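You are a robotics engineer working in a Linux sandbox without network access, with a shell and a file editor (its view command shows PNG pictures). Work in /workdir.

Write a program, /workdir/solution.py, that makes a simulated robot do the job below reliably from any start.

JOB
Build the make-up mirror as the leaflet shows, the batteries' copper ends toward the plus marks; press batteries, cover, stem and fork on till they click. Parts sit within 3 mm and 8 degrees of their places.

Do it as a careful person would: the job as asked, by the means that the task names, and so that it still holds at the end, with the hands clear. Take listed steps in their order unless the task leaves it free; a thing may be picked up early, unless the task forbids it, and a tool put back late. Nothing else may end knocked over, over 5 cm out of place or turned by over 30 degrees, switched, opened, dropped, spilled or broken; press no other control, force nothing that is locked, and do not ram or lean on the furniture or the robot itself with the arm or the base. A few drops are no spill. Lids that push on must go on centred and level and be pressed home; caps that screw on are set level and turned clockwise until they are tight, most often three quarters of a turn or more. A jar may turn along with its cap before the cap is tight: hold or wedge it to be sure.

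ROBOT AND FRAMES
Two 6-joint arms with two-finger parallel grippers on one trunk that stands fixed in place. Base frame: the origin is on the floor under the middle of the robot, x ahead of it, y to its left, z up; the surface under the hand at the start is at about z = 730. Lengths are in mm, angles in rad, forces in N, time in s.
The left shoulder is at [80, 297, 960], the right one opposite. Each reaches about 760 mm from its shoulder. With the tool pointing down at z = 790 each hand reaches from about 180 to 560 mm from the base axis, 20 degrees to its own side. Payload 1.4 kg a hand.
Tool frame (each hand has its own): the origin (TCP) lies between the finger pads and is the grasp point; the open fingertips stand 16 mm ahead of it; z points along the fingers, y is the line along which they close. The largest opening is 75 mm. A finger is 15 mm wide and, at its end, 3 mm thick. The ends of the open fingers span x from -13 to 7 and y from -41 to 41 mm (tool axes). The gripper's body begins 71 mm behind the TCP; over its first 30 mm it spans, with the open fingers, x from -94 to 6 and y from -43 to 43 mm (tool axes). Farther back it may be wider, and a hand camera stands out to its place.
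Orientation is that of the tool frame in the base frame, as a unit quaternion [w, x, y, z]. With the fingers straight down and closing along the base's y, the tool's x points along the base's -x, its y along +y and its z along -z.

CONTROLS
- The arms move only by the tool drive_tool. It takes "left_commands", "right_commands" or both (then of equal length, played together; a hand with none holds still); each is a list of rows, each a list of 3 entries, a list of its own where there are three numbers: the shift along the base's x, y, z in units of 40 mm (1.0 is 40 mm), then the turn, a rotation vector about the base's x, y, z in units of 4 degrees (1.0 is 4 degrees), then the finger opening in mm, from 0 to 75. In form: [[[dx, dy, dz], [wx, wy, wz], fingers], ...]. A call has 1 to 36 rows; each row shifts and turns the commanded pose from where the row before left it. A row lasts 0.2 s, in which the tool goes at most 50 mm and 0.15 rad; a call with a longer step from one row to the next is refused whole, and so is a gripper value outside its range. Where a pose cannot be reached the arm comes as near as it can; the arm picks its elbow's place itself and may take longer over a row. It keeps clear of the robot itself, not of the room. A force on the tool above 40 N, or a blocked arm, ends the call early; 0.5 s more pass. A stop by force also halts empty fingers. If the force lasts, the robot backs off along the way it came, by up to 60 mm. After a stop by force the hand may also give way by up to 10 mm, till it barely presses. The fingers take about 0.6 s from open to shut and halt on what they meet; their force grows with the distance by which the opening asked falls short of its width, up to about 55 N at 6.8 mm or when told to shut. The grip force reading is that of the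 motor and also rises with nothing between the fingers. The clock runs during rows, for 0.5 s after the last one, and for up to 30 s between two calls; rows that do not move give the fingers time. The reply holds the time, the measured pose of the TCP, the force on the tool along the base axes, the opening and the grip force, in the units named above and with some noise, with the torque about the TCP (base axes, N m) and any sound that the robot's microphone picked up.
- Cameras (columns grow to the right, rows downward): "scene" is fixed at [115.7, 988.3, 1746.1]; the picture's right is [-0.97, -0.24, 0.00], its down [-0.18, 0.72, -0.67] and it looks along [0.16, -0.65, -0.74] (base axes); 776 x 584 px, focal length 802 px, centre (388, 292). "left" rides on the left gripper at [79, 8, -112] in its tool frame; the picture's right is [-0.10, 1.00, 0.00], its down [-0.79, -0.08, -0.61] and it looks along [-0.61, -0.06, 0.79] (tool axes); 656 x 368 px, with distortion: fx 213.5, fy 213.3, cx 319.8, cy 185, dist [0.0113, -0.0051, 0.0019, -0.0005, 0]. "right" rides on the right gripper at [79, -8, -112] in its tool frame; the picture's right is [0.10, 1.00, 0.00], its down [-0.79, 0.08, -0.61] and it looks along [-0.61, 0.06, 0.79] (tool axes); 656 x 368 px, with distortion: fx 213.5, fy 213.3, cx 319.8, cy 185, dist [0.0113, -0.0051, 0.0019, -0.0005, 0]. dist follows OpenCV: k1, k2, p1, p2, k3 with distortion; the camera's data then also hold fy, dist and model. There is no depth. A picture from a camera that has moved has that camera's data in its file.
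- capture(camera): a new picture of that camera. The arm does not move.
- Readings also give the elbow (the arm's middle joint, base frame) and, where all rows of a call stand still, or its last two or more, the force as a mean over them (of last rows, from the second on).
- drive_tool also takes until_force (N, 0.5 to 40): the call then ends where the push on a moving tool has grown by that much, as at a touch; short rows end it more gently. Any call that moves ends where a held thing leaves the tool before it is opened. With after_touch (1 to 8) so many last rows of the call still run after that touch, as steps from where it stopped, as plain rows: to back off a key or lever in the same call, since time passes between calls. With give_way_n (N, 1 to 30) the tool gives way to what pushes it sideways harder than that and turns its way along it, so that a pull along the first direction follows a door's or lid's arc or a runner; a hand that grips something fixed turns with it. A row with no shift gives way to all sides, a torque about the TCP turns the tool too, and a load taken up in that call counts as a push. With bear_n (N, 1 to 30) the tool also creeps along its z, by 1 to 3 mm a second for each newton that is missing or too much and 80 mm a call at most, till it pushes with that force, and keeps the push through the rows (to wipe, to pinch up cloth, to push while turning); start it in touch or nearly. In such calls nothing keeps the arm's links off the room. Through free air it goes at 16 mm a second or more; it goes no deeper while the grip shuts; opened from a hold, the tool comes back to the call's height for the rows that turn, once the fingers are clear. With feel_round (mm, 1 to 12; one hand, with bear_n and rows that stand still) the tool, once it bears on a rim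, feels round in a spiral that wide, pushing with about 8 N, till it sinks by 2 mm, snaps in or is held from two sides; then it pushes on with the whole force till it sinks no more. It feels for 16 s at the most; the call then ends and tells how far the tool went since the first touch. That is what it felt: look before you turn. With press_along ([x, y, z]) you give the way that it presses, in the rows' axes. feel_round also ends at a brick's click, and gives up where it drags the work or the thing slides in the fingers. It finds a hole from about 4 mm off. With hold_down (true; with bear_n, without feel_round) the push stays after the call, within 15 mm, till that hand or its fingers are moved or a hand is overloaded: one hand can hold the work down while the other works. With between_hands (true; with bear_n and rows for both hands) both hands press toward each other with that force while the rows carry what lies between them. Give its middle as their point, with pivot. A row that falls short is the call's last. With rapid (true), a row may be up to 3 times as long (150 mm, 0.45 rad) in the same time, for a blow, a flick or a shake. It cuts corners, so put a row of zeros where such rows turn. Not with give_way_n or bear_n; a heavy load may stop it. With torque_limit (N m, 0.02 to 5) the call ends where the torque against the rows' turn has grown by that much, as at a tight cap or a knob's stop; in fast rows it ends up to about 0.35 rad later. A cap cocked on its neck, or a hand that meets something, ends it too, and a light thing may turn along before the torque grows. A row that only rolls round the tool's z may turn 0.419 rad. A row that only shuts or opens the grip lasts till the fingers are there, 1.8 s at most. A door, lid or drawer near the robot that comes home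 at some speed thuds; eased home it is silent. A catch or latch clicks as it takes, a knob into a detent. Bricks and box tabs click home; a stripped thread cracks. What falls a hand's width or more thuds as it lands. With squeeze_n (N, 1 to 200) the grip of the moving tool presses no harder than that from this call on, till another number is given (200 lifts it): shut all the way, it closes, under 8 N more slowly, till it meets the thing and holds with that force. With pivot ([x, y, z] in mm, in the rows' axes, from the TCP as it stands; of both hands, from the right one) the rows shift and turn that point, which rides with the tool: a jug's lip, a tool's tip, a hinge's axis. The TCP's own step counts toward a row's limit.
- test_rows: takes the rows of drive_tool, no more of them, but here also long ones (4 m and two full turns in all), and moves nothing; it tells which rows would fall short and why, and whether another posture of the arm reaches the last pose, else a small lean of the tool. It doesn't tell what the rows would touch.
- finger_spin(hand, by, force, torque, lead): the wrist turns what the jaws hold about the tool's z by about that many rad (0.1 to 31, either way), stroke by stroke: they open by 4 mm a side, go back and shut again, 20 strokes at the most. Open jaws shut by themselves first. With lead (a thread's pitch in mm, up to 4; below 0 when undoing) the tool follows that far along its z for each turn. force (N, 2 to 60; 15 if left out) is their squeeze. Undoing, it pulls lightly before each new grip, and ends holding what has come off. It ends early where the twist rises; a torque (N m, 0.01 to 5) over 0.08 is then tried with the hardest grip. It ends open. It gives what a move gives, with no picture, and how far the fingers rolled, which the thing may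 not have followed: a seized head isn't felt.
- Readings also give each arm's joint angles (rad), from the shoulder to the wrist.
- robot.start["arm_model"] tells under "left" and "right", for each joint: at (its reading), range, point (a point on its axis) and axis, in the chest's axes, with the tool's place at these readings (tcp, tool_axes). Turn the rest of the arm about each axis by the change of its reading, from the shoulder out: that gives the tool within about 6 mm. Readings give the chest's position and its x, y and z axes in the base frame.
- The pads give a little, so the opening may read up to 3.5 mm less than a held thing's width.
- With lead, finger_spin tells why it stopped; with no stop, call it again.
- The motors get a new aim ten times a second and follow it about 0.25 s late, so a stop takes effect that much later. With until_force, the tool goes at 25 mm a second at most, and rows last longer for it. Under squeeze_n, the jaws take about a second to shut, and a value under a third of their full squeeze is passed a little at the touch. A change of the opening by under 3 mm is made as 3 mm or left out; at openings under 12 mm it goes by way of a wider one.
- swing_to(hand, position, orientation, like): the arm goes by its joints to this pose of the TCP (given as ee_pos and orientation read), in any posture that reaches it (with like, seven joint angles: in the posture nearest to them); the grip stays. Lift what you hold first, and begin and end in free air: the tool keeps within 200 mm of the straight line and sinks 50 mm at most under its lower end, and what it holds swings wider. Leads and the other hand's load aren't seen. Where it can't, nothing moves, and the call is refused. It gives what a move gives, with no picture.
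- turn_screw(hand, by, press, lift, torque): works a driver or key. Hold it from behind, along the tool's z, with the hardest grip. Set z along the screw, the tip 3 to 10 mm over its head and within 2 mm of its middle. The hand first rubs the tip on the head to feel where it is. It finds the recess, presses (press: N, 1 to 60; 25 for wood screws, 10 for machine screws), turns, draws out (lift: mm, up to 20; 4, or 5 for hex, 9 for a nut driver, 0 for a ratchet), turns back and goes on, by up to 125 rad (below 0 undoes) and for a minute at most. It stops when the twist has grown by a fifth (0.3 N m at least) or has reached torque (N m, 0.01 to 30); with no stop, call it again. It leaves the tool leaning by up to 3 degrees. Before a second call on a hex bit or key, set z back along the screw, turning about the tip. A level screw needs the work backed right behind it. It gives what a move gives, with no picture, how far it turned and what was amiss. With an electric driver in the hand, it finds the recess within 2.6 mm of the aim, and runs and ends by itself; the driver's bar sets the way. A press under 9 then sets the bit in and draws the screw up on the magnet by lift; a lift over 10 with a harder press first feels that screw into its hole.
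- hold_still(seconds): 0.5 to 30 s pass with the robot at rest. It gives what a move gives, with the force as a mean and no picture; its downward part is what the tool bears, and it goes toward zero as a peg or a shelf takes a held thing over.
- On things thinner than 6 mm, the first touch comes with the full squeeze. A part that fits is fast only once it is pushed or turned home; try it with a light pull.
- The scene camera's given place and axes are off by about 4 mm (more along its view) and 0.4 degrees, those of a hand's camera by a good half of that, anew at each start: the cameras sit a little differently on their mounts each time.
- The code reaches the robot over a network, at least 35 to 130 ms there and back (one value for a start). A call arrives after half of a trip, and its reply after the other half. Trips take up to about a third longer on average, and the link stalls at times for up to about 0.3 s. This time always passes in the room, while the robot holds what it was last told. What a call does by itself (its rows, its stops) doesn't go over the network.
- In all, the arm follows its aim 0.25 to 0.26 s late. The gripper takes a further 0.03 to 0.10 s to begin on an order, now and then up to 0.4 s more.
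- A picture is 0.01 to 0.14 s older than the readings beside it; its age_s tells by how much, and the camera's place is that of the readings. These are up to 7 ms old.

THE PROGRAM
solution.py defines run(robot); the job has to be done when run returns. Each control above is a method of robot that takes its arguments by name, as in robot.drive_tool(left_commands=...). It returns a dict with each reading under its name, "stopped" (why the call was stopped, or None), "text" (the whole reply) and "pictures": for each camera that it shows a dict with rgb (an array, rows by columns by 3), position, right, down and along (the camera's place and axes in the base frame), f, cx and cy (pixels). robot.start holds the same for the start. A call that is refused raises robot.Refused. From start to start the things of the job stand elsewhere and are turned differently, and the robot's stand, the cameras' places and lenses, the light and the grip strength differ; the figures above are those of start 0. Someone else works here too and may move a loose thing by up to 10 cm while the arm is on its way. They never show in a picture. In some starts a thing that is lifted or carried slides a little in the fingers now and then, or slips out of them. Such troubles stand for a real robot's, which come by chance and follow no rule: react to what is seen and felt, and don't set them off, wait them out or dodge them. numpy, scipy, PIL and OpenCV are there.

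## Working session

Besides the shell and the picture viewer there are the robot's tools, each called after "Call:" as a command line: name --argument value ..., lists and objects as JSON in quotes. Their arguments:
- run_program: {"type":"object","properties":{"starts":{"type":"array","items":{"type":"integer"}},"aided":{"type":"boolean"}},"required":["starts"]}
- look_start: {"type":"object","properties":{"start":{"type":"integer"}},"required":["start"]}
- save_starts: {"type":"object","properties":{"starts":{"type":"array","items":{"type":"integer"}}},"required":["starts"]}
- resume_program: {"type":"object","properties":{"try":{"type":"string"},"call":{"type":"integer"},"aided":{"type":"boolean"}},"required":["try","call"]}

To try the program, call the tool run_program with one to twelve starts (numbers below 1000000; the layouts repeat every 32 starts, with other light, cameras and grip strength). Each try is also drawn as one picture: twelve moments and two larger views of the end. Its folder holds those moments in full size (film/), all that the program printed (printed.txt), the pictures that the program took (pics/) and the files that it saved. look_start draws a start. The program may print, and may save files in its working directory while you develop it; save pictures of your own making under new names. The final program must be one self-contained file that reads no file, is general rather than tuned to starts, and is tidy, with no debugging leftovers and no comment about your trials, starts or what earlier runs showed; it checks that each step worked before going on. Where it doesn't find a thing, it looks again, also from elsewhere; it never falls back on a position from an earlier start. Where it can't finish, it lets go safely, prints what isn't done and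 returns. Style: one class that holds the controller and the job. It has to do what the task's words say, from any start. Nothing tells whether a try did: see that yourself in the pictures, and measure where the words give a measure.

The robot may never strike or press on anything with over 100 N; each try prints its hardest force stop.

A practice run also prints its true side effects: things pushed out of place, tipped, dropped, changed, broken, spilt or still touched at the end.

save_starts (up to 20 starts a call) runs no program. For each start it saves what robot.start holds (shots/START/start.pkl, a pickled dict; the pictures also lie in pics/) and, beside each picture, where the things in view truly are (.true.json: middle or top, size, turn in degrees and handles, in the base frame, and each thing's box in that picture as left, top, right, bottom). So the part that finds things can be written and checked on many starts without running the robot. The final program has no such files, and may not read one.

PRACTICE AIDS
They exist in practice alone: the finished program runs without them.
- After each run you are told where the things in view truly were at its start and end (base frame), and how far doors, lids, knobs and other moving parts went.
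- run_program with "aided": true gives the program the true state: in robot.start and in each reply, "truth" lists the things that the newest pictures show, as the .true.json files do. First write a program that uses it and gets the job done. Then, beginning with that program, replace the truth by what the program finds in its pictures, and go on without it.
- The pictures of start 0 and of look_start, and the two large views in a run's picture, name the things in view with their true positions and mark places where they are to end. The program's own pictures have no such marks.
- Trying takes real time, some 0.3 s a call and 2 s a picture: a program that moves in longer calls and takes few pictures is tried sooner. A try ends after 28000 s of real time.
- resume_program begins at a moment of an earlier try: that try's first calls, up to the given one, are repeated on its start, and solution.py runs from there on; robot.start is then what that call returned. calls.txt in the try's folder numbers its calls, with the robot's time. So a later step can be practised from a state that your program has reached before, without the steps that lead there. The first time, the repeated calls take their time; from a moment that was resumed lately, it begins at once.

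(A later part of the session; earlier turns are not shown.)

```bash
cd /workdir && ls && wc -l src/*.py && cat src/a_geo.py src/b_shapes.py
```

```text
__pycache__
build.sh
cache
ck.py
dev.py
dv.py
ed
ex1.py
ld.py
main.py
mont.py
mv.py
near.py
o1.txt
o2.txt
old
pics
px.pkl
resume.txt
runs
s_job.py
shots
solution.py
src
start0
sv.py
t1.py
t10.py
t11.py
t12.py
t13.py
t2.py
t20.py
t21.py
t22.py
t3.py
t30.py
t31.py
t32.py
t33.py
t4.py
t5.py
t6.py
t7.py
t8.py
t9.py
tab.py
tr.py
truth.pkl
v
zoom.py
  187 src/a_geo.py
  249 src/b_shapes.py
  352 src/c_vision.py
  356 src/d_motion.py
  205 src/e_look.py
  143 src/f_plan.py
  241 src/g_hand.py
   62 src/h_job.py
 1795 total
"""Builds the make-up mirror with two arms, guided by the cameras on the hands.

Lengths are in mm and angles in rad. A pose is a 4 x 4 matrix; most helpers also take stacks of them.
"""
from contextlib import suppress
from itertools import islice
from types import SimpleNamespace as Record

import cv2
import numpy as np
from scipy.spatial.transform import Rotation

PI = np.pi
DEG = PI / 180
HANDS = ('left', 'right')
TABLE = 730.0
BOARD = 740.0
TABLE_EDGE = -204.0  # along the board's y


# ---------------------------------------------------------------- poses

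def unit(v):
    return v / np.maximum(norm(v)[..., None], 1e-9)


def norm(v):
    return np.sqrt(np.sum(np.square(v), axis=-1))


def pose(R, p):
    R, p = np.asarray(R, float), np.asarray(p, float)
    T = np.zeros(np.broadcast_shapes(R.shape[:-2], p.shape[:-1]) + (4, 4))
    T[..., :3, :3], T[..., :3, 3], T[..., 3, 3] = R, p, 1
    return T


def inverse(T):
    R = np.swapaxes(T[..., :3, :3], -1, -2)
    return pose(R, -(R @ T[..., :3, 3:])[..., 0])


def shift(x=0.0, y=0.0, z=0.0):
    return pose(np.eye(3), np.stack(np.broadcast_arrays(x, y, z), -1))


def turn(axis, angle):
    """A turn about the x (0), y (1) or z (2) axis."""
    T = shift(np.zeros(np.shape(angle)))
    i, j = (axis + 1) % 3, (axis + 2) % 3
    T[..., i, i] = T[..., j, j] = np.cos(angle)
    T[..., j, i] = np.sin(angle)
    T[..., i, j] = -np.sin(angle)
    return T


def twist(d):
    """The pose for [shift, rotation vector]."""
    d = np.asarray(d, float)
    R = Rotation.from_rotvec(d[..., 3:].reshape(-1, 3)).as_matrix()
    return pose(R.reshape(d.shape[:-1] + (3, 3)), d[..., :3])


def untwist(T):
    w = Rotation.from_matrix(T[..., :3, :3].reshape(-1, 3, 3)).as_rotvec()
    return np.concatenate([T[..., :3, 3], w.reshape(T.shape[:-2] + (3,))], -1)


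def carry(T, points):
    """Points (n x 3) moved by a pose or by each of a stack of poses."""
    return points @ np.swapaxes(T[..., :3, :3], -1, -2) + T[..., None, :3, 3]


def grid(*axes):
    """All combinations of the given values, one flat array for each axis."""
    return [a.ravel() for a in np.meshgrid(*axes, indexing='ij')]


def steps(first, last, step):
    return np.arange(first, last + step / 2, step)


# ---------------------------------------------------------------- arms
# Joints: swing, shoulder, elbow, wrist pitch, wrist yaw, wrist roll; the same for both arms.

SHOULDER = {'left': (60.0, 300.0, 960.0), 'right': (60.0, -300.0, 960.0)}
LOWEST = np.array([-2.4, -1.2, 0.52, -1.44, -1.33, -1.96])
HIGHEST = np.array([2.4, 1.9, 2.85, 1.44, 1.33, 1.96])
SLACK = np.array([0.1, 0.1, 0.1, 0.08, 0.15, 0.09])
STIFFNESS = np.array([80e3, 80e3, 80e3, 10e3, 10e3, 10e3])
FRICTION = np.array([0.32, 0.29, 0.2, 0.52, 0.6, 0.62]) * DEG
LOAD_FRICTION = np.array([0, 0.097, 0.095, 0.27, 0.6, 0]) * DEG / 1000
GIVE = np.array([0.5, 0.06, 0.02, 0.015, 0.065, 0.04])
SAG = np.array([0, 0.03, 0.01, 0.29, 0.42, 0]) * DEG / 1000
WEIGHTS = ((1, (0, 0, 132), 14.4), (2, (120, 0, 55), 9.6), (3, (20, 0, -60), 4.6), (4, (0, 0, -30), 3.9), (6, (-40, 0, -85), 7.8))
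HIGH = np.array([0, -0.2, 1.75, 1.2, 0, 0])
JOINT_AXES = (2, 1, 1, 1, 0, 2)
TOOL = shift(-44, 0, -166.3) @ turn(1, PI)


def other_hand(hand):
    return HANDS[hand == 'left']


def joints_from_reading(hand, angles):
    a = np.array(angles, float)[[0, 1, 3, 4, 5, 6]]
    side = 1 if hand == 'left' else -1
    return np.array([-side * a[0], a[1], a[2], a[3], side * (a[4] - PI / 2), side * a[5]])


def links(hand, q):
    """The frames of the six links and of the tool."""
    offsets = (SHOULDER[hand], (20, 0, 0), (0, 0, 264), (245, 0, 60), (0, 0, -74), (0, 0, 0))
    zeros = (0, 0, PI / 2, PI / 2, 0, 0)
    frames, T = [], np.eye(4)
    for k in range(6):
        T = T @ shift(*offsets[k]) @ turn(JOINT_AXES[k], q[..., k] - zeros[k])
        frames.append(T)
    return frames + [T @ TOOL]


def forward(hand, q):
    return links(hand, q)[-1]


def backward(hand, T):
    """The joint angles for a tool pose; a pose beyond reach gives an elbow angle out of range."""
    W = T @ inverse(TOOL)
    x, y, z = np.moveaxis(W[..., :3, 3] - SHOULDER[hand], -1, 0)
    swing = np.arctan2(y, x)
    Q = turn(2, -swing) @ W
    pitch = np.arctan2(Q[..., 0, 2], Q[..., 2, 2])
    out, up = np.hypot(x, y) - 20 + 74 * np.sin(pitch), z + 74 * np.cos(pitch)
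    upper, fore, crook = 264, np.hypot(245, 60), np.arctan2(60, 245)
    bend = np.arccos(np.clip((out ** 2 + up ** 2 - upper ** 2 - fore ** 2) / (2 * upper * fore), -1, 1))
    lean = np.arctan2(out, up) - np.arctan2(fore * np.sin(bend), upper + fore * np.cos(bend))
    return np.stack([swing, lean, bend + crook, pitch - lean - bend - crook + PI,
                     -np.arcsin(np.clip(Q[..., 1, 2], -1, 1)), np.arctan2(Q[..., 1, 0], Q[..., 1, 1])], -1)


def leeway(q):
    """How far the nearest joint is from its limit; negative beyond it."""
    return np.minimum(q - LOWEST, HIGHEST - q).min(-1)


def jacobian(hand, q, point):
    """How a point that rides with the tool shifts and turns with each joint (6 x 6)."""
    frames = links(hand, q)
    axes = np.array([frames[k][:3, JOINT_AXES[k]] for k in range(6)])
    return np.vstack([np.cross(axes, point - np.array([f[:3, 3] for f in frames[:6]])).T, axes.T])


def burden(hand, q):
    """The torque of the arm's own weight on each joint."""
    frames = links(hand, q)
    weights = [(k, carry(frames[k], np.array([at]))[0], np.array([0, 0, -load])) for k, at, load in WEIGHTS]
    return np.array([sum(np.cross(at - frames[j][:3, 3], force) @ frames[j][:3, JOINT_AXES[j]] for k, at, force in weights if k >= j)
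                     for j in range(6)])


def hand_balls(hand, gap):
    """Balls [x, y, z, radius] in the tool's frame that stand for the hand; those of the fingers have no radius."""
    z = np.r_[steps(-4, 16, 4), steps(-60, -10, 10)]
    slanted = np.interp(z, [-45, -42, -35, -20, 0, 16], [-94, -75, -55, -34, -14, -3])
    outline = np.vstack([np.c_[7 + 0 * z, z], np.c_[slanted, z], np.c_[(7 + slanted) / 2, z],
                         [[-27, -13], [-41, -25], [-55, -35], [-80, -43], [-94, -45]]])
    thick = np.interp(outline[:, 1], [-50, -40, -20, 0, 16], [26, 21, 12, 5, 2.5])
    balls = [np.c_[outline[:, 0], s * (gap / 2 + t), outline[:, 1], 0 * thick] for s in (-1, 1) for t in (0 * thick, thick)]
    x, y = grid(steps(-86, -2, 14), steps(-35, 35, 14))
    balls.append(np.c_[x, y, 0 * x - 74, 0 * x + 10])
    side = 8 if hand == 'left' else -8
    balls.append([[-44, 0, z, 31] for z in (-100, -125, -150, -175)] + [[-80, 0, -95, 18], [87, side, -121, 18]]
                 + [[x, side * x / 87, -121, 9] for x in (-5, 10, 25, 40, 55, 70)])
    return np.vstack(balls)


ARM_BALLS = {1: np.array([[0, 0, 0, 66]] + [[0, 0, z, 48] for z in (60, 130, 200, 264)], float),
             2: np.array([[35, 0, 55, 52]] + [[x, 0, 60, 42] for x in (90, 130, 170, 210, 245)], float),
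             3: np.array([[0, 0, -35, 38], [0, 0, -74, 38], [45, 0, -74, 35], [70, 0, -74, 38]], float)}


def arm_balls(hand, q, on_tool):
    """Centres and radii of the balls of an arm in the postures q, with those that ride on its tool."""
    frames = links(hand, q)
    groups = [(frames[k], b) for k, b in ARM_BALLS.items()] + [(frames[-1], on_tool)]
    return np.concatenate([carry(T, b[:, :3]) for T, b in groups], -2), np.concatenate([b[:, 3] for _, b in groups])


# ---------------------------------------------------------------- shapes
# A shape is a list of convex solids and a table of short bits of edge. The columns of the table are:
# place, direction, the normals of the two faces that meet there, material, length.

PLAIN, PINK, BLUE, WHITE, BRASS, GREEN, COPPER, STEEL, INK = range(9)


def edge_bits(starts, ends, first, second, material, step):
    rows = [np.zeros((0, 14))]
    for a, b, m, n in zip(starts, ends, first, second):
        length = norm(b - a)
        count = max(1, round(length / step))
        if length > 0.3:
            rows += [np.r_[a + (b - a) * u, (b - a) / length, m, n, material, length / count] for u in (np.arange(count) + 0.5) / count]
    return np.vstack(rows)


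def loft(low, high, material=PLAIN, edges='lhs', step=2.5):
    """The convex solid between two rings of corners; edges names those that show: low, high, sides."""
    next_low, next_high = np.roll(low, -1, 0), np.roll(high, -1, 0)
    sides = unit(np.cross(next_high - low, high - next_low))
    bottom, top = (s * unit(np.cross(a - a[0], b - a[0]).sum(0)) + 0 * sides
                   for s, a, b in ((-1, low, next_low), (1, high, next_high)))
    corners, normals = np.vstack([low, high]), np.vstack([sides, bottom[:1], top[:1]])
    kinds = {'l': (low, next_low, sides, bottom), 'h': (high, next_high, sides, top), 's': (low, high, np.roll(sides, 1, 0), sides)}
    bits = [np.zeros((0, 14))] + [edge_bits(*kinds[k], material, step) for k in edges]
    solid = Record(planes=np.c_[normals, (corners @ normals.T).max(0)], corners=corners, material=material)
    return Record(solids=[solid], bits=np.vstack(bits))


def outline(corners, material=PLAIN, normal=(0, 0, 1), step=2.5):
    """A closed line that shows on a face."""
    normals = np.array(normal, float) + 0 * corners
    return Record(solids=[], bits=edge_bits(corners, np.roll(corners, -1, 0), normals, normals, material, step))


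def circle(radius, z, count=32):
    a = (np.arange(count) + 0.5) * 2 * PI / count
    return np.c_[radius * np.cos(a), radius * np.sin(a), z + 0 * a]


def oblong(x, y, z):
    (x0, x1), (y0, y1) = (sorted(v) if np.ndim(v) else (-v, v) for v in (x, y))
    return np.array([[x0, y0, z], [x1, y0, z], [x1, y1, z], [x0, y1, z]], float)


def box(x, y, z, *look, **more):
    """Each of x, y and z is a range, or the half of one about zero."""
    z0, z1 = z if np.ndim(z) else (-z, z)
    return loft(oblong(x, y, z0), oblong(x, y, z1), *look, **more)


def cone(r0, z0, r1, z1, *look, count=32, **more):
    return loft(circle(r0, z0, count), circle(r1, z1, count), *look, **more)


def placed(T, shape):
    R = T[:3, :3]
    bits = shape.bits.copy()
    bits[:, :12] = (bits[:, :12].reshape(-1, 3) @ R.T).reshape(-1, 12)
    bits[:, :3] += T[:3, 3]
    solids = [Record(planes=np.c_[s.planes[:, :3] @ R.T, s.planes[:, 3] + s.planes[:, :3] @ R.T @ T[:3, 3]],
                     corners=carry(T, s.corners), material=s.material) for s in shape.solids]
    return Record(solids=solids, bits=bits)


def joined(*shapes):
    solids = [s for shape in shapes for s in shape.solids]
    corners = np.vstack([s.corners for s in solids])
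    return Record(solids=solids, bits=np.vstack([s.bits for s in shapes]), planes=np.vstack([s.planes for s in solids]),
                  firsts=np.cumsum([0] + [len(s.planes) for s in solids[:-1]]), corners=corners, low=corners.min(0), high=corners.max(0))


def distance(shape, points):
    """A lower bound of the distance from the shape; negative inside it."""
    return np.maximum.reduceat(points @ shape.planes[:, :3].T - shape.planes[:, 3], shape.firsts, -1).min(-1)


def screened(shape, points, eye, grow):
    """Which of the points the shape, grown by so much, hides from the eye."""
    height = points @ shape.planes[:, :3].T - shape.planes[:, 3] - grow
    rise = (eye - points) @ shape.planes[:, :3].T
    rise[np.abs(rise) < 1e-9] = 1e-9
    crossing = -height / rise
    enter = np.maximum.reduceat(np.where(rise < 0, crossing, 0), shape.firsts, -1)
    leave = np.minimum.reduceat(np.where(rise > 0, crossing, 1), shape.firsts, -1)
    return (np.maximum(enter, 0) < np.minimum(leave, 1)).any(-1)


def peg_shape(x, y, low, high, material=STEEL):
    return [box(x, y, (low, high - 1.5), material, 'hs', 1.5), loft(oblong(x, y, high - 1.5), oblong(x - 1.4, y - 1.4, high), material, 'h', 1.5)]


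def base_shape():
    """x runs from the batteries to the ring for the dish."""
    def rim(z):
        return np.vstack([circle(22, z)[8 * k:8 * k + 8] + (83 * sx, 33 * sy, 0) for k, (sx, sy) in enumerate([(1, 1), (-1, 1), (-1, -1), (1, -1)])])
    pieces = [loft(rim(0), rim(22), PINK), *peg_shape(6, 6, 22, 37)]
    pieces += [placed(shift(64), outline(circle(r, 28))) for r in (24.5, 27.5)]
    cross = np.vstack([carry(turn(2, k * PI / 2), np.array([[5, -1.2, 22], [5, 1.2, 22], [1.2, 1.2, 22]])) for k in range(4)])
    for s in (-1, 1):
        pieces += [placed(shift(-42, 37 * s), outline(cross, INK, step=1.5)), placed(shift(-86, 37 * s), outline(oblong(5, 1.2, 22), INK, step=1.5)),
                   box((-64 + 26 * s, -64 + 30 * s), 24, (22, 36))]
        for y in (-13, 13):
            cradle = [box(3, 7.4, (22, 26), PLAIN, 'h')] + [box(3, (7.4 * t, 10.4 * t), (22, 33.5), PLAIN, 'hs') for t in (-1, 1)]
            pieces += [placed(shift(-64 + 17 * s, y), piece) for piece in cradle]
    return joined(*pieces)


def fork_shape():
    pieces = [cone(13, 0, 13, 19, BRASS), box(72, 9, (19, 27), BRASS), outline(oblong(6.5, 6.5, 0), PLAIN, (0, 0, -1), 1.5)]
    for s in (-1, 1):
        pieces.append(box((62 * s, 72 * s), 9, (27, 78), BRASS, 's'))
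        pieces += [placed(shift(67 * s, y), piece) for y in (-6.25, 6.25) for piece in peg_shape(5, 2.75, 78, 100, BRASS)]
    return joined(*pieces)


def mirror_shape():
    disc = [cone(56, -7, 56, 7, PINK, count=64)] + [outline(circle(46, 7 * s, 64), PLAIN, (0, 0, s)) for s in (-1, 1)]
    pins = [b for s in (-1, 1) for b in (box((54 * s, 61 * s), 7, 10, PINK), box((61 * s, 71.5 * s), 3, 9.5, STEEL))]
    return joined(*[placed(turn(0, PI / 2), piece) for piece in disc], *pins)


def finger_shape(gap):
    """Both fingers and the body behind them, in the tool's frame."""
    levels = [oblong((x, 7), (0, t), z) for z, x, t in ((-62, -94, 26), (-42, -75, 22), (-20, -34, 12), (0, -14, 5), (16, -3, 2.5))]
    pieces = [loft(a, b, edges='') for a, b in zip(levels, levels[1:])]
    return joined(*[placed(shift(0, gap / 2), p) for p in pieces], *[placed(np.diag([1, -1, 1, 1]) @ shift(0, gap / 2), p) for p in pieces],
                  box((-94, 6), 43, (-105, -62), edges=''))


STEM_ENDS = [*peg_shape(6, 6, 84, 99), outline(oblong(6.5, 6.5, 0), PLAIN, (0, 0, -1), 1.5)]
SHAPES = {
    'board': joined(box(328, 148, (-10, 0), BLUE, 'h', 6)),
    'fittings': joined(box((-236, -224), (84, 96), (0, 12)), *[box((x - 3, x + 3), (y - 10.5, y + 10.5), (0, 12)) for x in (-232, -198) for y in (-55, -105)]),
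    'base': base_shape(),
    'battery': joined(*[placed(turn(1, PI / 2), piece) for piece in (cone(7, -25, 7, 10, GREEN, count=24), cone(7, 10, 7, 24, COPPER, 'hs', count=24))]),
    'cover': joined(box(33.5, 27.5, (0, 24), WHITE)),
    'dish': joined(cone(23.5, 0, 28.5, 24, WHITE), outline(circle(25.5, 24))),
    'stem': joined(cone(15, 0, 15, 18.3, BRASS), cone(15, 18.3, 9, 26, BRASS, 'hs'), cone(9, 26, 9, 78, BRASS, 's'), cone(9, 78, 13, 82, BRASS, 'ls'),
                   cone(13, 82, 13, 84, BRASS), *STEM_ENDS),
    'fork': fork_shape(),
    'mirror': mirror_shape(),
    'rack': joined(*[box((62 * s, 72 * s), 9, (0, 62)) for s in (-1, 1)]),
    'leaflet': joined(loft(oblong(210, (-96, -93), 0), oblong(210, (49, 52), 265), WHITE), box(110, (-90, 96), (0, 3), edges='')),
    'stand': joined(box((-110, 165), 470, (780, 846), edges=''), box((-70, 30), 50, (846, 1800), edges='')),
    'unknown': joined(box((150, 1200), 900, (700, 860), edges=''), loft(oblong((520, 1200), 900, 730), oblong((670, 1200), 900, 1000), edges='')),
}
STEM_SQUARES = joined(Record(solids=SHAPES['stem'].solids, bits=joined(*STEM_ENDS).bits))
RACK = shift(225, 85)  # on the board
SCREENING = ('base', 'battery', 'cover', 'dish', 'stem', 'fork', 'mirror', 'rack', 'leaflet', 'stand')

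# How well a thing's outline has to fit a picture for it to count as seen.
LEAST_SCORE = {'board': 0.3, 'base': 0.28, 'battery': 0.24, 'cover': 0.3, 'dish': 0.28, 'stem': 0.17, 'fork': 0.2, 'mirror': 0.25}

# The ways in which a thing lies on level ground, each with the turn about the vertical after which it looks the same.
RESTS = {
    'base': [(np.eye(4), 360)],
    'battery': [(shift(z=7), 360)],
    'cover': [(np.eye(4), 180)],
    'dish': [(np.eye(4), 10)],
    'stem': [(shift(-45, 0, 15) @ turn(1, PI / 2), 360), (np.eye(4), 90)],
    'fork': [(shift(0, 40, 13) @ turn(0, PI / 2), 360), (np.eye(4), 180)],
    'mirror': [(shift(z=7) @ turn(0, PI / 2), 180)],
}


def middle_of(kind, T):
    return carry(T, SHAPES[kind].bits[:, :3].mean(0, keepdims=True))[..., 0, :]


def surface_balls(kind, T):
    """Points spread over the edges of a part that has the pose T, as balls with no radius."""
    points = SHAPES[kind].bits[:, :3]
    points = points[np.unique(np.floor(points / 9), axis=0, return_index=True)[1]]
    return np.c_[carry(T, points), np.zeros(len(points))]



# ---------------------------------------------------------------- how the parts are held and where they go

PARTS = {'first battery': 'battery', 'second battery': 'battery', 'cover': 'cover', 'dish': 'dish', 'stem': 'stem', 'fork': 'fork', 'mirror': 'mirror'}
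DOWN = turn(0, PI)

# The turns that leave a part as good as it was.
ALIKE = {'battery': turn(0, steps(-60, 60, 10) * DEG), 'dish': turn(2, steps(0, 350, 10) * DEG), 'stem': turn(2, steps(0, 270, 90) * DEG),
         **{kind: turn(2, np.array([0, PI])) for kind in ('cover', 'fork', 'mirror')}}

# For each kind of part: the lift that frees it where it starts; the heights over its seat at which it meets the rim and
# below which the seat has caught it; how much wider than it the fingers open to take it and to let it go; how hard they
# squeeze; its weight; the height in it at which it is pressed, if it clicks; how hard it may be pressed while it is held.
HANDLING = {kind: Record(**dict(zip(('frees', 'rim', 'caught', 'take', 'leave', 'squeeze', 'weight', 'top', 'bears'), values))) for kind, values in {
    'battery': (8, 10, 6.8, 18, 7, 45, 0.25, 7, 33),
    'cover': (8, 14, 9.5, 20, 14, 25, 0.3, 24, 23),
    'dish': (8, 6, 3.3, 18, 14, 15, 0.3, None, 0),
    'stem': (8, 15, 9.5, 24, 16, 200, 1.0, 99, 23),
    'fork': (8, 15, 9.5, 22, 16, 200, 0.9, 27, 0),
    'mirror': (24, 22, 14, 22, 18, 50, 1.4, None, 0)}.items()}
PRESSES = (3, 8, 13, 18, 23, 28, 33)

# By how many degrees the fingers may come at a part aslant: about the tool's x, and about its z.
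SLANTS = {'battery': ((0,), steps(-24, 24, 12)), 'cover': (steps(-16, 16, 8), (-8, 0, 8)), 'dish': (steps(-20, 20, 10), (0,)),
          'stem': ((0,), steps(-30, 30, 10)), 'fork': ((-12, 0, 12), steps(-24, 24, 12)), 'mirror': (steps(-12, 12, 6), steps(-12, 12, 6))}
HOVER = 12.0
BACK = 45.0
DETOUR = 1.5


def pinches(frames, width, tilts, depth, cost=0.0, seats=True):
    """Holds that pinch each frame's origin along its y, so far ahead of the TCP, with the tool tilted from the frame's z."""
    frames = frames.reshape(-1, 4, 4)
    k, tilt, flip = grid(np.arange(len(frames)), tilts, (0, PI))
    holds = np.zeros(len(k), [('pose', float, (4, 4)), ('width', float), ('depth', float), ('cost', float), ('seats', bool)])
    holds['pose'] = frames[k] @ turn(1, tilt * DEG) @ turn(2, flip) @ shift(z=-depth)
    holds['width'], holds['depth'], holds['cost'], holds['seats'] = width, depth, np.broadcast_to(cost, len(frames))[k], seats
    return holds


def grips(kind):
    """The ways to hold a part. Each has the tool's pose in the part's frame; some are only good for moving it about."""
    quarter = turn(2, PI / 2)
    if kind == 'battery':
        along, roll = grid((-4, 0, 4), steps(-30, 30, 10))
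        ends, rolls = grid((-16, 0, 16), (-20, 0, 20))
        holds = [pinches(shift(along) @ turn(0, roll * DEG) @ DOWN, 14, steps(-36, 36, 12), 10, 0.05 * np.abs(along)),
                 pinches(shift(ends) @ turn(0, rolls * DEG) @ DOWN, 14, steps(-60, 60, 15), 10, 0.3, False),
                 pinches(quarter @ DOWN, 50, steps(-60, 60, 10), 10, 0.5, False)]
    elif kind == 'cover':
        holds = [pinches(shift(z=16) @ T @ DOWN, width, steps(-48, 48, 8), 8, cost) for T, width, cost in ((np.eye(4), 55, 0), (quarter, 67, 2.0))]
    elif kind == 'dish':
        around = turn(2, steps(0, 345, 15) * DEG)
        holds = [pinches(shift(z=22) @ around[:12] @ DOWN, 57, steps(-60, 60, 10), 4),
                 pinches(around @ shift(0, 26, 18) @ turn(0, -0.2) @ DOWN, 3, steps(-60, 60, 15), 10, 1.0, False)]
    elif kind == 'stem':
        height, around = grid((42, 54, 66), steps(0, 350, 10))
        holds = [pinches(shift(z=height) @ turn(2, around * DEG) @ turn(1, PI / 2), 18, steps(-50, 60, 10), 5, 0.5),
                 pinches(shift(z=9) @ turn(2, steps(0, 345, 15) * DEG) @ turn(1, PI / 2), 30, steps(-60, 60, 15), 6, 1.0, False),
                 pinches(shift(z=92) @ np.array([np.eye(4), quarter]) @ DOWN, 12, steps(-30, 30, 10), 10)]
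    elif kind == 'fork':
        side, height = grid((-67, 67), (45, 58, 70))
        holds = [pinches(shift(side, 0, height) @ quarter @ DOWN, 10, steps(-140, 140, 10), 7, 0.5 + 0.01 * (height - 45)),
                 pinches(shift(np.array([-38, 38]), 0, 23) @ turn(0, PI / 2), 8, np.r_[steps(-45, 45, 15), steps(135, 225, 15)], 8, 1.0, False)]
    else:
        around = steps(-70, 70, 10)
        holds = [pinches(turn(1, around * DEG) @ shift(z=49) @ DOWN, 14, steps(-70, 70, 10), 4, (around / 60) ** 2)]
    holds, points = np.concatenate(holds), SHAPES[kind].bits[::3, :3]
    hands = {width: finger_shape(width + 1.5) for width in np.unique(holds['width'])}
    return holds[[kind == 'dish' or distance(hands[h['width']], carry(inverse(h['pose']), points)).min() > 0 for h in holds]]
```

```bash
cd /workdir && cat src/c_vision.py
```

```text
# ---------------------------------------------------------------- pictures
# A view holds a picture, its lens, the camera's pose in the room and, as screens, the shapes that block its sight.

def ramp(x, zero, one):
    return np.clip((x - zero) / (one - zero), 0, 1)


def material_maps(image):
    """How much each pixel looks like each material."""
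    r, g, b = np.moveaxis(image, -1, 0)
    total = r + g + b
    warm, green = (r - b) / (total + 0.1), (g - (r + b) / 2) / (total + 0.1)
    yellow = cv2.GaussianBlur(np.log((g + 0.03) ** 2 / ((r + 0.03) * (b + 0.03))), (0, 0), 0.6)
    floor = (np.abs(warm) > 0.08) & (total > 0.8)
    if floor.sum() > 2000:
        light, yellow = total / np.percentile(total[floor], 60), yellow - np.median((yellow + 0.06 * (warm < 0))[floor])
    else:
        light, yellow = total / 2, yellow - 0.13
    blue = ramp(warm, -0.02, -0.09) * ramp(green, 0.08, 0.04)
    wood = ramp(warm, 0.07, 0.13) * ramp(green, -0.025, -0.005)
    maps = {BLUE: blue, PINK: (1 - blue) * (1 - wood) * ramp(total, 0.45, 0.9),
            WHITE: ramp(np.abs(warm - 0.012), 0.085, 0.045) * ramp(light, 0.4, 0.7) * ramp(green, 0.06, 0.03),
            BRASS: ramp(warm, 0.02, 0.08) * (0.25 + 0.75 * ramp(yellow, 0.03, 0.14)), GREEN: ramp(green, 0.05, 0.11) * ramp(warm, 0.1, 0.03),
            COPPER: ramp(warm, 0.05, 0.15) * np.maximum(ramp(green, 0.005, -0.02), 0.6 * ramp(light, 0.8, 0.55))}
    return {material: m.astype(np.float32) for material, m in maps.items()}


def develop(picture):
    image = cv2.GaussianBlur(np.asarray(picture['rgb'], np.float32) / 255, (0, 0), 0.6)
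    return dict(image=image, maps=material_maps(image), dist=picture['dist'],
                focal=np.array([picture['f'], picture['fy']]), centre=np.array([picture['cx'], picture['cy']]))


def project(view, points):
    """Pixels of points that are given in the camera's frame."""
    x, y = np.moveaxis(points[..., :2] / np.maximum(points[..., 2:], 1e-3), -1, 0)
    k1, k2, p1, p2, k3 = view.dist
    r = np.minimum(x * x + y * y, 4.0)
    gain = 1 + r * (k1 + r * (k2 + r * k3))
    bent = np.stack([x * gain + 2 * p1 * x * y + p2 * (r + 2 * x * x), y * gain + p1 * (r + 2 * y * y) + 2 * p2 * x * y], -1)
    return bent * view.focal + view.centre


def in_picture(view, points, border=3):
    pixels = project(view, points)
    return (points[..., 2] > 20) & ((pixels > border) & (pixels < np.array(view.image.shape[1::-1]) - 1 - border)).all(-1)


def sample(image, pixels):
    pixels = pixels.astype(np.float32)
    return cv2.remap(image, pixels[..., 0], pixels[..., 1], cv2.INTER_LINEAR, borderMode=cv2.BORDER_REPLICATE)


def unscreened(view, points, but=None, more=0.0):
    """Which points, given in the camera's frame, no screen of the view hides; that named by but is left out."""
    centres = carry(inverse(view.camera), view.balls[:, :3])
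    ahead = unit(points) @ centres.T
    along = np.clip(ahead, 0, norm(points)[:, None])
    free = (along * (along - 2 * ahead) + norm(centres) ** 2 > view.balls[:, 3] ** 2).all(1)
    for name, shape, T, grow in view.screens:
        if name != but and free.any():
            grow += more
            back = inverse(T) @ view.camera
            local = carry(back, points[free])
            ends = (np.array([shape.low - grow, shape.high + grow])[:, None] - local) / (back[:3, 3] - local + 1e-9)
            near = np.maximum(ends.min(0).max(1), 0) < np.minimum(ends.max(0).min(1), 1)
            free[np.flatnonzero(free)[near]] = ~screened(shape, local[near], back[:3, 3], grow)
    return free


def visible_bits(view, name, shape, M):
    """The bits of edge that show when the shape has the pose M in the camera's frame, about one for every two pixels."""
    eye = inverse(M)[:3, 3]
    bits = shape.bits
    rays = unit(eye - bits[:, :3])
    a, b = (rays * bits[:, 6:9]).sum(1), (rays * bits[:, 9:12]).sum(1)
    bend = (bits[:, 6:9] * bits[:, 9:12]).sum(1)
    rim = a * b < 0
    i = np.flatnonzero(rim | (((bend < 0.85) | (bend > 0.99999)) & (a > 0) & (b > 0)))
    i = i[in_picture(view, carry(M, bits[i, :3]))]
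    points = carry(M, bits[i, :3])
    pixels = project(view, points)
    along = (project(view, points + 0.1 * bits[i, 3:6] @ M[:3, :3].T) - pixels) * 10
    run = np.cumsum(np.minimum(norm(along) * bits[i, 13], 6))
    keep = np.flatnonzero(np.diff(run // 2, prepend=0) > 0)
    length = np.diff(run[keep], prepend=0)
    free = ~screened(shape, bits[i[keep], :3], eye, -0.25)
    free[free] = unscreened(view, points[keep[free]], name)
    keep, i = keep[free], i[keep[free]]
    across = unit(along[keep])[:, ::-1] * (1, -1)
    normal = unit(np.abs(b[i])[:, None] * bits[i, 6:9] + np.abs(a[i])[:, None] * bits[i, 9:12])
    outward = project(view, points[keep] + 0.1 * normal @ M[:3, :3].T) - pixels[keep]
    across *= np.where((across * outward).sum(1) < 0, -1, 1)[:, None]
    return Record(local=bits[i, :3], points=points[keep], pixels=pixels[keep], across=across, rim=rim[i],
                  material=bits[i, 12].astype(int), length=length[free])


def edge_evidence(view, seen, offsets):
    """For each bit and each offset across it: the colour step there, and how well it fits the bit, from 0 to 1."""
    pitch = offsets[1] - offsets[0]
    near, far = max(1, round(1 / pitch)), max(1, round(2.5 / pitch))
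    wide = offsets[0] + pitch * np.arange(-far, len(offsets) + far)
    pixels = seen.pixels[:, None] + wide[:, None] * seen.across[:, None]
    beside = seen.across[:, None, ::-1] * (1, -1)
    colours = sum(sample(view.image, pixels + k * beside) for k in (-1, 0, 1)) / 3

    def rise(profile, span):
        return profile[:, far + span:len(wide) - far + span] - profile[:, far - span:len(wide) - far - span]

    step = norm(rise(colours, near))
    strength = 1 - np.exp(-np.maximum(step - 0.02, 0) / 0.15)
    fit = 0.45 * strength
    for material, likeness in view.maps.items():
        mine = seen.rim & (seen.material == material)
        if mine.any():
            fit[mine] = strength[mine] * np.maximum(0.35 - 0.65 * rise(sample(likeness, pixels[mine]), far), 0)
    return step, fit


def gather(terms, D, reach, pitch):
    """Stacks the evidence of all terms about the pose D, with how each bit moves across itself as D is twisted."""
    offsets = steps(-reach, reach, pitch)
    rows = []
    for view, name, shape, before, after in terms:
        seen = visible_bits(view, name, shape, before @ D @ after)
        if len(seen.local):
            pull = np.stack([((project(view, seen.points + 0.1 * axis) - seen.pixels) * seen.across).sum(1) * 10
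                             for axis in (before @ D)[:3, :3].T], 1)
            rows.append((np.c_[pull, np.cross(carry(after, seen.local), pull)], np.minimum(seen.length, 3) / 3, seen.rim,
                         *edge_evidence(view, seen, offsets)))
    if not rows:
        return None
    J, weight, rim, step, fit = (np.concatenate(column) for column in zip(*rows))
    return Record(J=J, weight=weight, rim=rim, step=step, fit=fit, offsets=offsets)


def search(found, prior, gone, random):
    """The twist that best lays the bits on the evidence, found by breeding random tries."""
    pick = random.permutation(len(found.J))[:350]
    J, weight = found.J[pick], found.weight[pick] * min(1.0, 60 / found.weight[pick].sum())
    pitch, reach = found.offsets[1] - found.offsets[0], found.offsets[-1]
    moved = (J.T * weight) @ J / weight.sum()
    best = np.zeros((1, 6))
    for spread, brood, keep in ((0.4, 1200, 40), (0.2, 20, 30), (0.1, 20, 16), (0.05, 25, 8), (0.025, 30, 1)):
        blur = max(0.4 * spread * reach / pitch, 0.6)
        table = cv2.GaussianBlur(cv2.dilate(found.fit[pick], np.ones((1, int(blur) * 2 + 1))), (0, 1), blur)
        table = np.pad(table, ((0, 0), (1, 1)), constant_values=table.mean()) * weight[:, None]
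        root = np.linalg.cholesky(np.linalg.inv(3 * moved / (spread * reach) ** 2 + prior * (0.4 / spread)))
        tries = np.vstack([best, np.repeat(best, brood, 0) + random.normal(size=(len(best) * brood, 6)) @ root.T])
        columns = np.clip(np.rint((tries @ J.T + reach) / pitch).astype(int) + 1, 0, table.shape[1] - 1)
        score = table[np.arange(len(J)), columns].sum(1) - 0.5 * (((tries + gone) @ prior) * (tries + gone)).sum(1)
        best = tries[np.argsort(-score)[:keep]]
    return best[0]


def polish(found, prior, gone):
    """The twist that draws the bits onto their nearest fitting colour steps, and the information that these give.
    Blur makes a whole outline look a little too wide or too narrow, which is fitted as a seventh value."""
    a, b, c = found.step[:, :-2], found.step[:, 1:-1], found.step[:, 2:]
    peak = (b >= a) & (b > c)
    reach, pitch = found.offsets[-1], found.offsets[1] - found.offsets[0]
    at = np.where(peak, found.offsets[1:-1] + pitch * 0.5 * (a - c) / np.minimum(a - 2 * b + c, -1e-6), 0)
    merit = peak * found.fit[:, 1:-1]
    choice = np.arange(len(at)), (merit * np.exp(-(at / reach) ** 2 * 1.5)).argmax(1)
    at, d, J, prior = at[choice], np.zeros(7), np.c_[found.J, found.rim], np.pad(prior, (0, 1))
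    for scale in (reach / 2, reach / 4, 0.5, 0.5):
        weight = found.weight * merit[choice] / (1 + ((at - J @ d) / scale) ** 2)
        information = (J.T * weight) @ J + np.diag([0] * 6 + [0.3 ** -2])
        d = np.linalg.solve(information + prior, J.T @ (weight * at) - prior[:, :6] @ gone)
    hits = merit[choice] * np.exp(-0.5 * ((at - J @ d) / 0.7) ** 2)
    return d[:6], (information - np.outer(information[6], information[6]) / information[6, 6])[:6, :6], hits


def register(terms, spread, random):
    """Fits one pose D to the pictures, given that it lies about so far (6 values or a covariance) from none.

    A term (view, name, shape, before, after) says that the shape shows at before @ D @ after in the view's camera.
    The result's score is the mean fit of the outline, from 0 to 1, its support the count of bits that were seen,
    and its merit the evidence for it less what its unlikeliness costs."""
    cover = np.diag(np.square(spread)) if np.ndim(spread) == 1 else spread
    prior, D = np.linalg.inv(cover), np.eye(4)
    nothing = Record(pose=D, score=0.0, support=0.0, merit=-99.0, information=np.zeros((6, 6)))
    found = gather(terms, D, 1, 1)
    if found is None:
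        return nothing
    reach = np.clip(2.8 * np.sqrt(np.percentile(((found.J @ cover) * found.J).sum(1), 80)), 4, 60)
    while reach >= 4 and found is not None:
        D = D @ twist(search(gather(terms, D, round(reach), 1.0), prior, untwist(D), random))
        found, reach = gather(terms, D, 1, 1), reach / 3
    for reach in (3, 2, 2):
        found = gather(terms, D, reach, 0.5)
        if found is None:
            return nothing
        d, information, hits = polish(found, prior, untwist(D))
        D = D @ twist(d)
    evidence, support = hits @ found.weight, found.weight.sum()
    return Record(pose=D, score=evidence / (found.weight @ np.where(found.rim, 1, 0.45)), support=support, information=information,
                  merit=evidence * min(1, 60 / support) - 0.5 * untwist(D) @ prior @ untwist(D))


def stem_roll(view, M):
    """How far the square ends show the stem to be turned about its axis from the pose M, and how much that betters their fit."""
    rolls, merits = steps(-44, 44, 2) * DEG, []
    for roll in rolls:
        seen, merit = visible_bits(view, 'stem', STEM_SQUARES, M @ turn(2, roll)), 0.0
        for sign in (1, -1) if len(seen.local) else ():
            merit += sign * edge_evidence(view, seen, steps(-1, 1, 0.5))[1].mean(1) @ np.minimum(seen.length, 4)
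            seen.across = seen.across[:, ::-1] * (1, -1)
        merits.append(merit)
    return rolls[np.argmax(merits)], max(merits) - merits[np.argmin(np.abs(rolls))]


# ---------------------------------------------------------------- finding things

def ground(board, points):
    """The height of the board or the table under the points."""
    inside = (np.abs(carry(inverse(board), points)[..., :2]) < (330, 150)).all(-1)
    return np.where(inside, BOARD, TABLE)


def settled(board, kind, T):
    """The pose in which a thing comes to rest when it is let down from the pose T."""
    points = carry(T, SHAPES[kind].bits[:, :3])
    middle = points.mean(0)
    for reach in (0.3, 0.1, 0.03):
        tilts = shift(*middle) @ twist(np.c_[np.zeros((81, 3)), np.transpose(grid(*[np.linspace(-reach, reach, 9)] * 2)), np.zeros(81)])
        tries = tilts @ shift(*-middle) @ T
        points = carry(tries, SHAPES[kind].bits[::2, :3])
        lifts = (ground(board, points) - points[..., 2]).max(1)
        best = np.argmin(lifts + 2 * norm(untwist(tilts)[:, 3:]))
        T, middle = shift(z=lifts[best]) @ tries[best], middle + (0, 0, lifts[best])
    return T


def plan(views, points, materials, but=None):
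    """For each material, how much the points (rows by columns) look like it on the whole; and how many views show them."""
    sums, count = np.zeros((len(materials),) + points.shape[:2], np.float32), np.zeros(points.shape[:2], np.float32)
    for view in views:
        local = carry(inverse(view.camera), points)
        free = in_picture(view, local)
        free[free] = unscreened(view, local[free], but, 3.0)
        pixels, weight = project(view, local), free * np.minimum(1, (380 / norm(local)) ** 2)
        sums += weight * np.array([sample(view.maps[m], pixels) for m in materials])
        count += weight
    return sums / np.maximum(count, 0.3), count


def stamp(polygons, pitch, size, grow=0):
    """A picture of convex polygons, grown by so much, about its middle."""
    picture = np.zeros((8 * size + 4, 8 * size + 4), np.uint8)
    for corners in polygons:
        hull = cv2.convexHull(np.rint(corners[:, :2] * 4 / pitch + 4 * size + 1.5).astype(np.int32))
        cv2.fillConvexPoly(picture, hull, 1)
        cv2.polylines(picture, [hull], True, 1, 1 + round(8 * grow / pitch))
    return cv2.resize(picture.astype(np.float32), (2 * size + 1, 2 * size + 1), interpolation=cv2.INTER_AREA)


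def likely_places(views, solids, period, frame, points, allowed, count, but=None, rim=(5, 15)):
    """Poses on the level of a frame, with their scores, at which the footprint of solids best fits the views' colours."""
    xs, ys, pitch = points[0, :, 0], points[:, 0, 1], points[0, 1, 0] - points[0, 0, 0]
    materials = sorted({s.material for s in solids} & set(views[0].maps))
    likeness, seen = plan(views, carry(frame, points), materials, but)
    seen = np.minimum(seen / 0.3, 1)
    size, angles = int((max(norm(s.corners[:, :2]).max() for s in solids) + rim[1]) / pitch) + 1, np.arange(0, period, 6) * DEG
    scores = np.zeros((len(angles), len(ys), len(xs)))
    for k, angle in enumerate(angles):
        for material, layer in zip(materials, likeness):
            polygons = [carry(turn(2, angle), s.corners) for s in solids if s.material == material]
            inside, around = stamp(polygons, pitch, size), stamp(polygons, pitch, size, rim[1]) - stamp(polygons, pitch, size, rim[0])
            for sign, kernel in ((1, inside), (-1, around)):
                total, share = (cv2.filter2D(m, -1, kernel / kernel.sum(), borderType=cv2.BORDER_CONSTANT) for m in (layer, seen))
                scores[k] += sign * allowed * total / np.maximum(share, 0.6) / len(materials)
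    places = []
    for _ in range(count):
        k, row, column = np.unravel_index(scores.argmax(), scores.shape)
        places.append((scores[k, row, column], frame @ shift(xs[column], ys[row]) @ turn(2, angles[k])))
        apart = np.abs((angles - angles[k] + period * DEG / 2) % (period * DEG) - period * DEG / 2)
        scores[(apart < 45 * DEG)[:, None, None] & (np.hypot(xs[None] - xs[column], ys[:, None] - ys[row]) < 30)] = -1
    return places


def best_views(views, name, point, count):
    """Those of the views that show the point best, from different sides."""
    def shows(view):
        local = carry(inverse(view.camera), point[None])
        return in_picture(view, local, 12)[0] and unscreened(view, local, name)[0]

    left, chosen = [v for v in views if shows(v)], []
    while left and len(chosen) < count:
        rays, taken = ([v.camera[:3, 3] - point for v in group] for group in (left, chosen))
        alike = [max([unit(r) @ unit(t) for t in taken] + [0]) for r in rays]
        chosen.append(left.pop(np.argmin(norm(np.array(rays)) * (1 + np.array(alike) ** 8))))
    return chosen


def fit_thing(views, name, kind, T, spread, random):
    """Fits a thing that stands near the pose T; the spread is that of its middle, along and about the room's axes."""
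    middle = shift(*middle_of(kind, T))
    fit = register([(v, name, SHAPES[kind], inverse(v.camera) @ middle, inverse(middle) @ T) for v in views], spread, random)
    fit.pose = middle @ fit.pose @ inverse(middle) @ T
    return fit


def level(xs, ys):
    return np.stack(np.broadcast_arrays(xs[None], ys[:, None], 0.0), -1)


def seek(views, board, name, kind, random, around=None, reach=0, known=(), count=4):
    """Fits of a loose thing, the best first: at the known poses, and within reach of a point or else on and near the board."""
    if around is None:
        points = level(steps(-480, 480, 4), steps(TABLE_EDGE, 330, 4))
        allowed = norm(np.maximum(np.abs(points[..., :2]) - (330, 150), 0)) < 125
    else:
        x, y, _ = carry(inverse(board), around[None])[0]
        wide = reach + norm(SHAPES[kind].high - SHAPES[kind].low) / 2 + 15
        points = level(steps(x - wide, x + wide, 2.5), steps(max(y - wide, TABLE_EDGE), y + wide, 2.5))
        allowed = norm(points[..., :2] - (x, y)) < reach
    floor = cv2.GaussianBlur(ground(np.eye(4), points), (0, 0), 5) - BOARD
    places, fits = [], []
    for rest, period in RESTS[kind]:
        solids = placed(rest, SHAPES[kind]).solids
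        height = max(s.corners[:, 2].max() for s in solids) / 2
        solids = [s for s in solids if s.corners[:, 2].min() < height < s.corners[:, 2].max()]
        points[..., 2] = floor + height
        places += [(likeness, place @ rest) for likeness, place in likely_places(views, solids, period, board, points, allowed, count, name)]
    most = max(likeness for likeness, _ in places)
    places = [(likeness, settled(board, kind, T)) for likeness, T in places if likeness > max(0.12, 0.6 * most)]
    for likeness, T in places + [(most, T) for T in known]:
        fits.append(fit_thing(best_views(views, name, middle_of(kind, T), 4), name, kind, T, np.r_[4, 4, 2.5, np.array([5, 5, 6]) * DEG], random))
        fits[-1].likeness = likeness
    return sorted(fits, key=lambda f: -f.score * min(1, f.support / 60) - 0.3 * f.likeness)


def find_board(views):
    points = level(steps(0, 900, 8), steps(-700, 700, 8))
    place = likely_places(views, SHAPES['board'].solids, 180, shift(z=BOARD), points, 1, 1, rim=(5, 50))[0][1]
    return place @ turn(2, PI if place[1, 0] > 0 else 0)


def find_leaflet(views, board, random):
    """The leaflet leans back from its lower edge, which shows as the near side of a white patch on the table."""
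    points = level(steps(-450, 450, 5), steps(120, 420, 5)) + (0, 0, TABLE - BOARD)
    white = plan(views, carry(board, points), [WHITE], 'leaflet')[0][0]
    sheet, before = [oblong(210, (-96, -76), 0)], [oblong(240, (-120, -98), 0), oblong((-240, -215), (-98, -76), 0), oblong((215, 240), (-98, -76), 0)]
    angles = steps(-36, 36, 1.5) * DEG
    kernels = [[stamp([carry(turn(2, a), p + (0, 96, 0)) for p in polygons], 5, 52) for polygons in (sheet, before)] for a in angles]
    scores = np.array([cv2.filter2D(white, -1, a / a.sum() - b / b.sum(), borderType=cv2.BORDER_CONSTANT) for a, b in kernels])
    k, row, column = np.unravel_index(scores.argmax(), scores.shape)
    T = board @ shift(*points[row, column]) @ turn(2, angles[k]) @ shift(0, 96)
    return fit_thing(best_views(views, 'leaflet', carry(T, np.array([[0, -60, 70]]))[0], 6), 'leaflet', 'leaflet', T,
                     np.r_[6, 10, 0.5, np.array([0.1, 0.1, 2]) * DEG], random).pose
```

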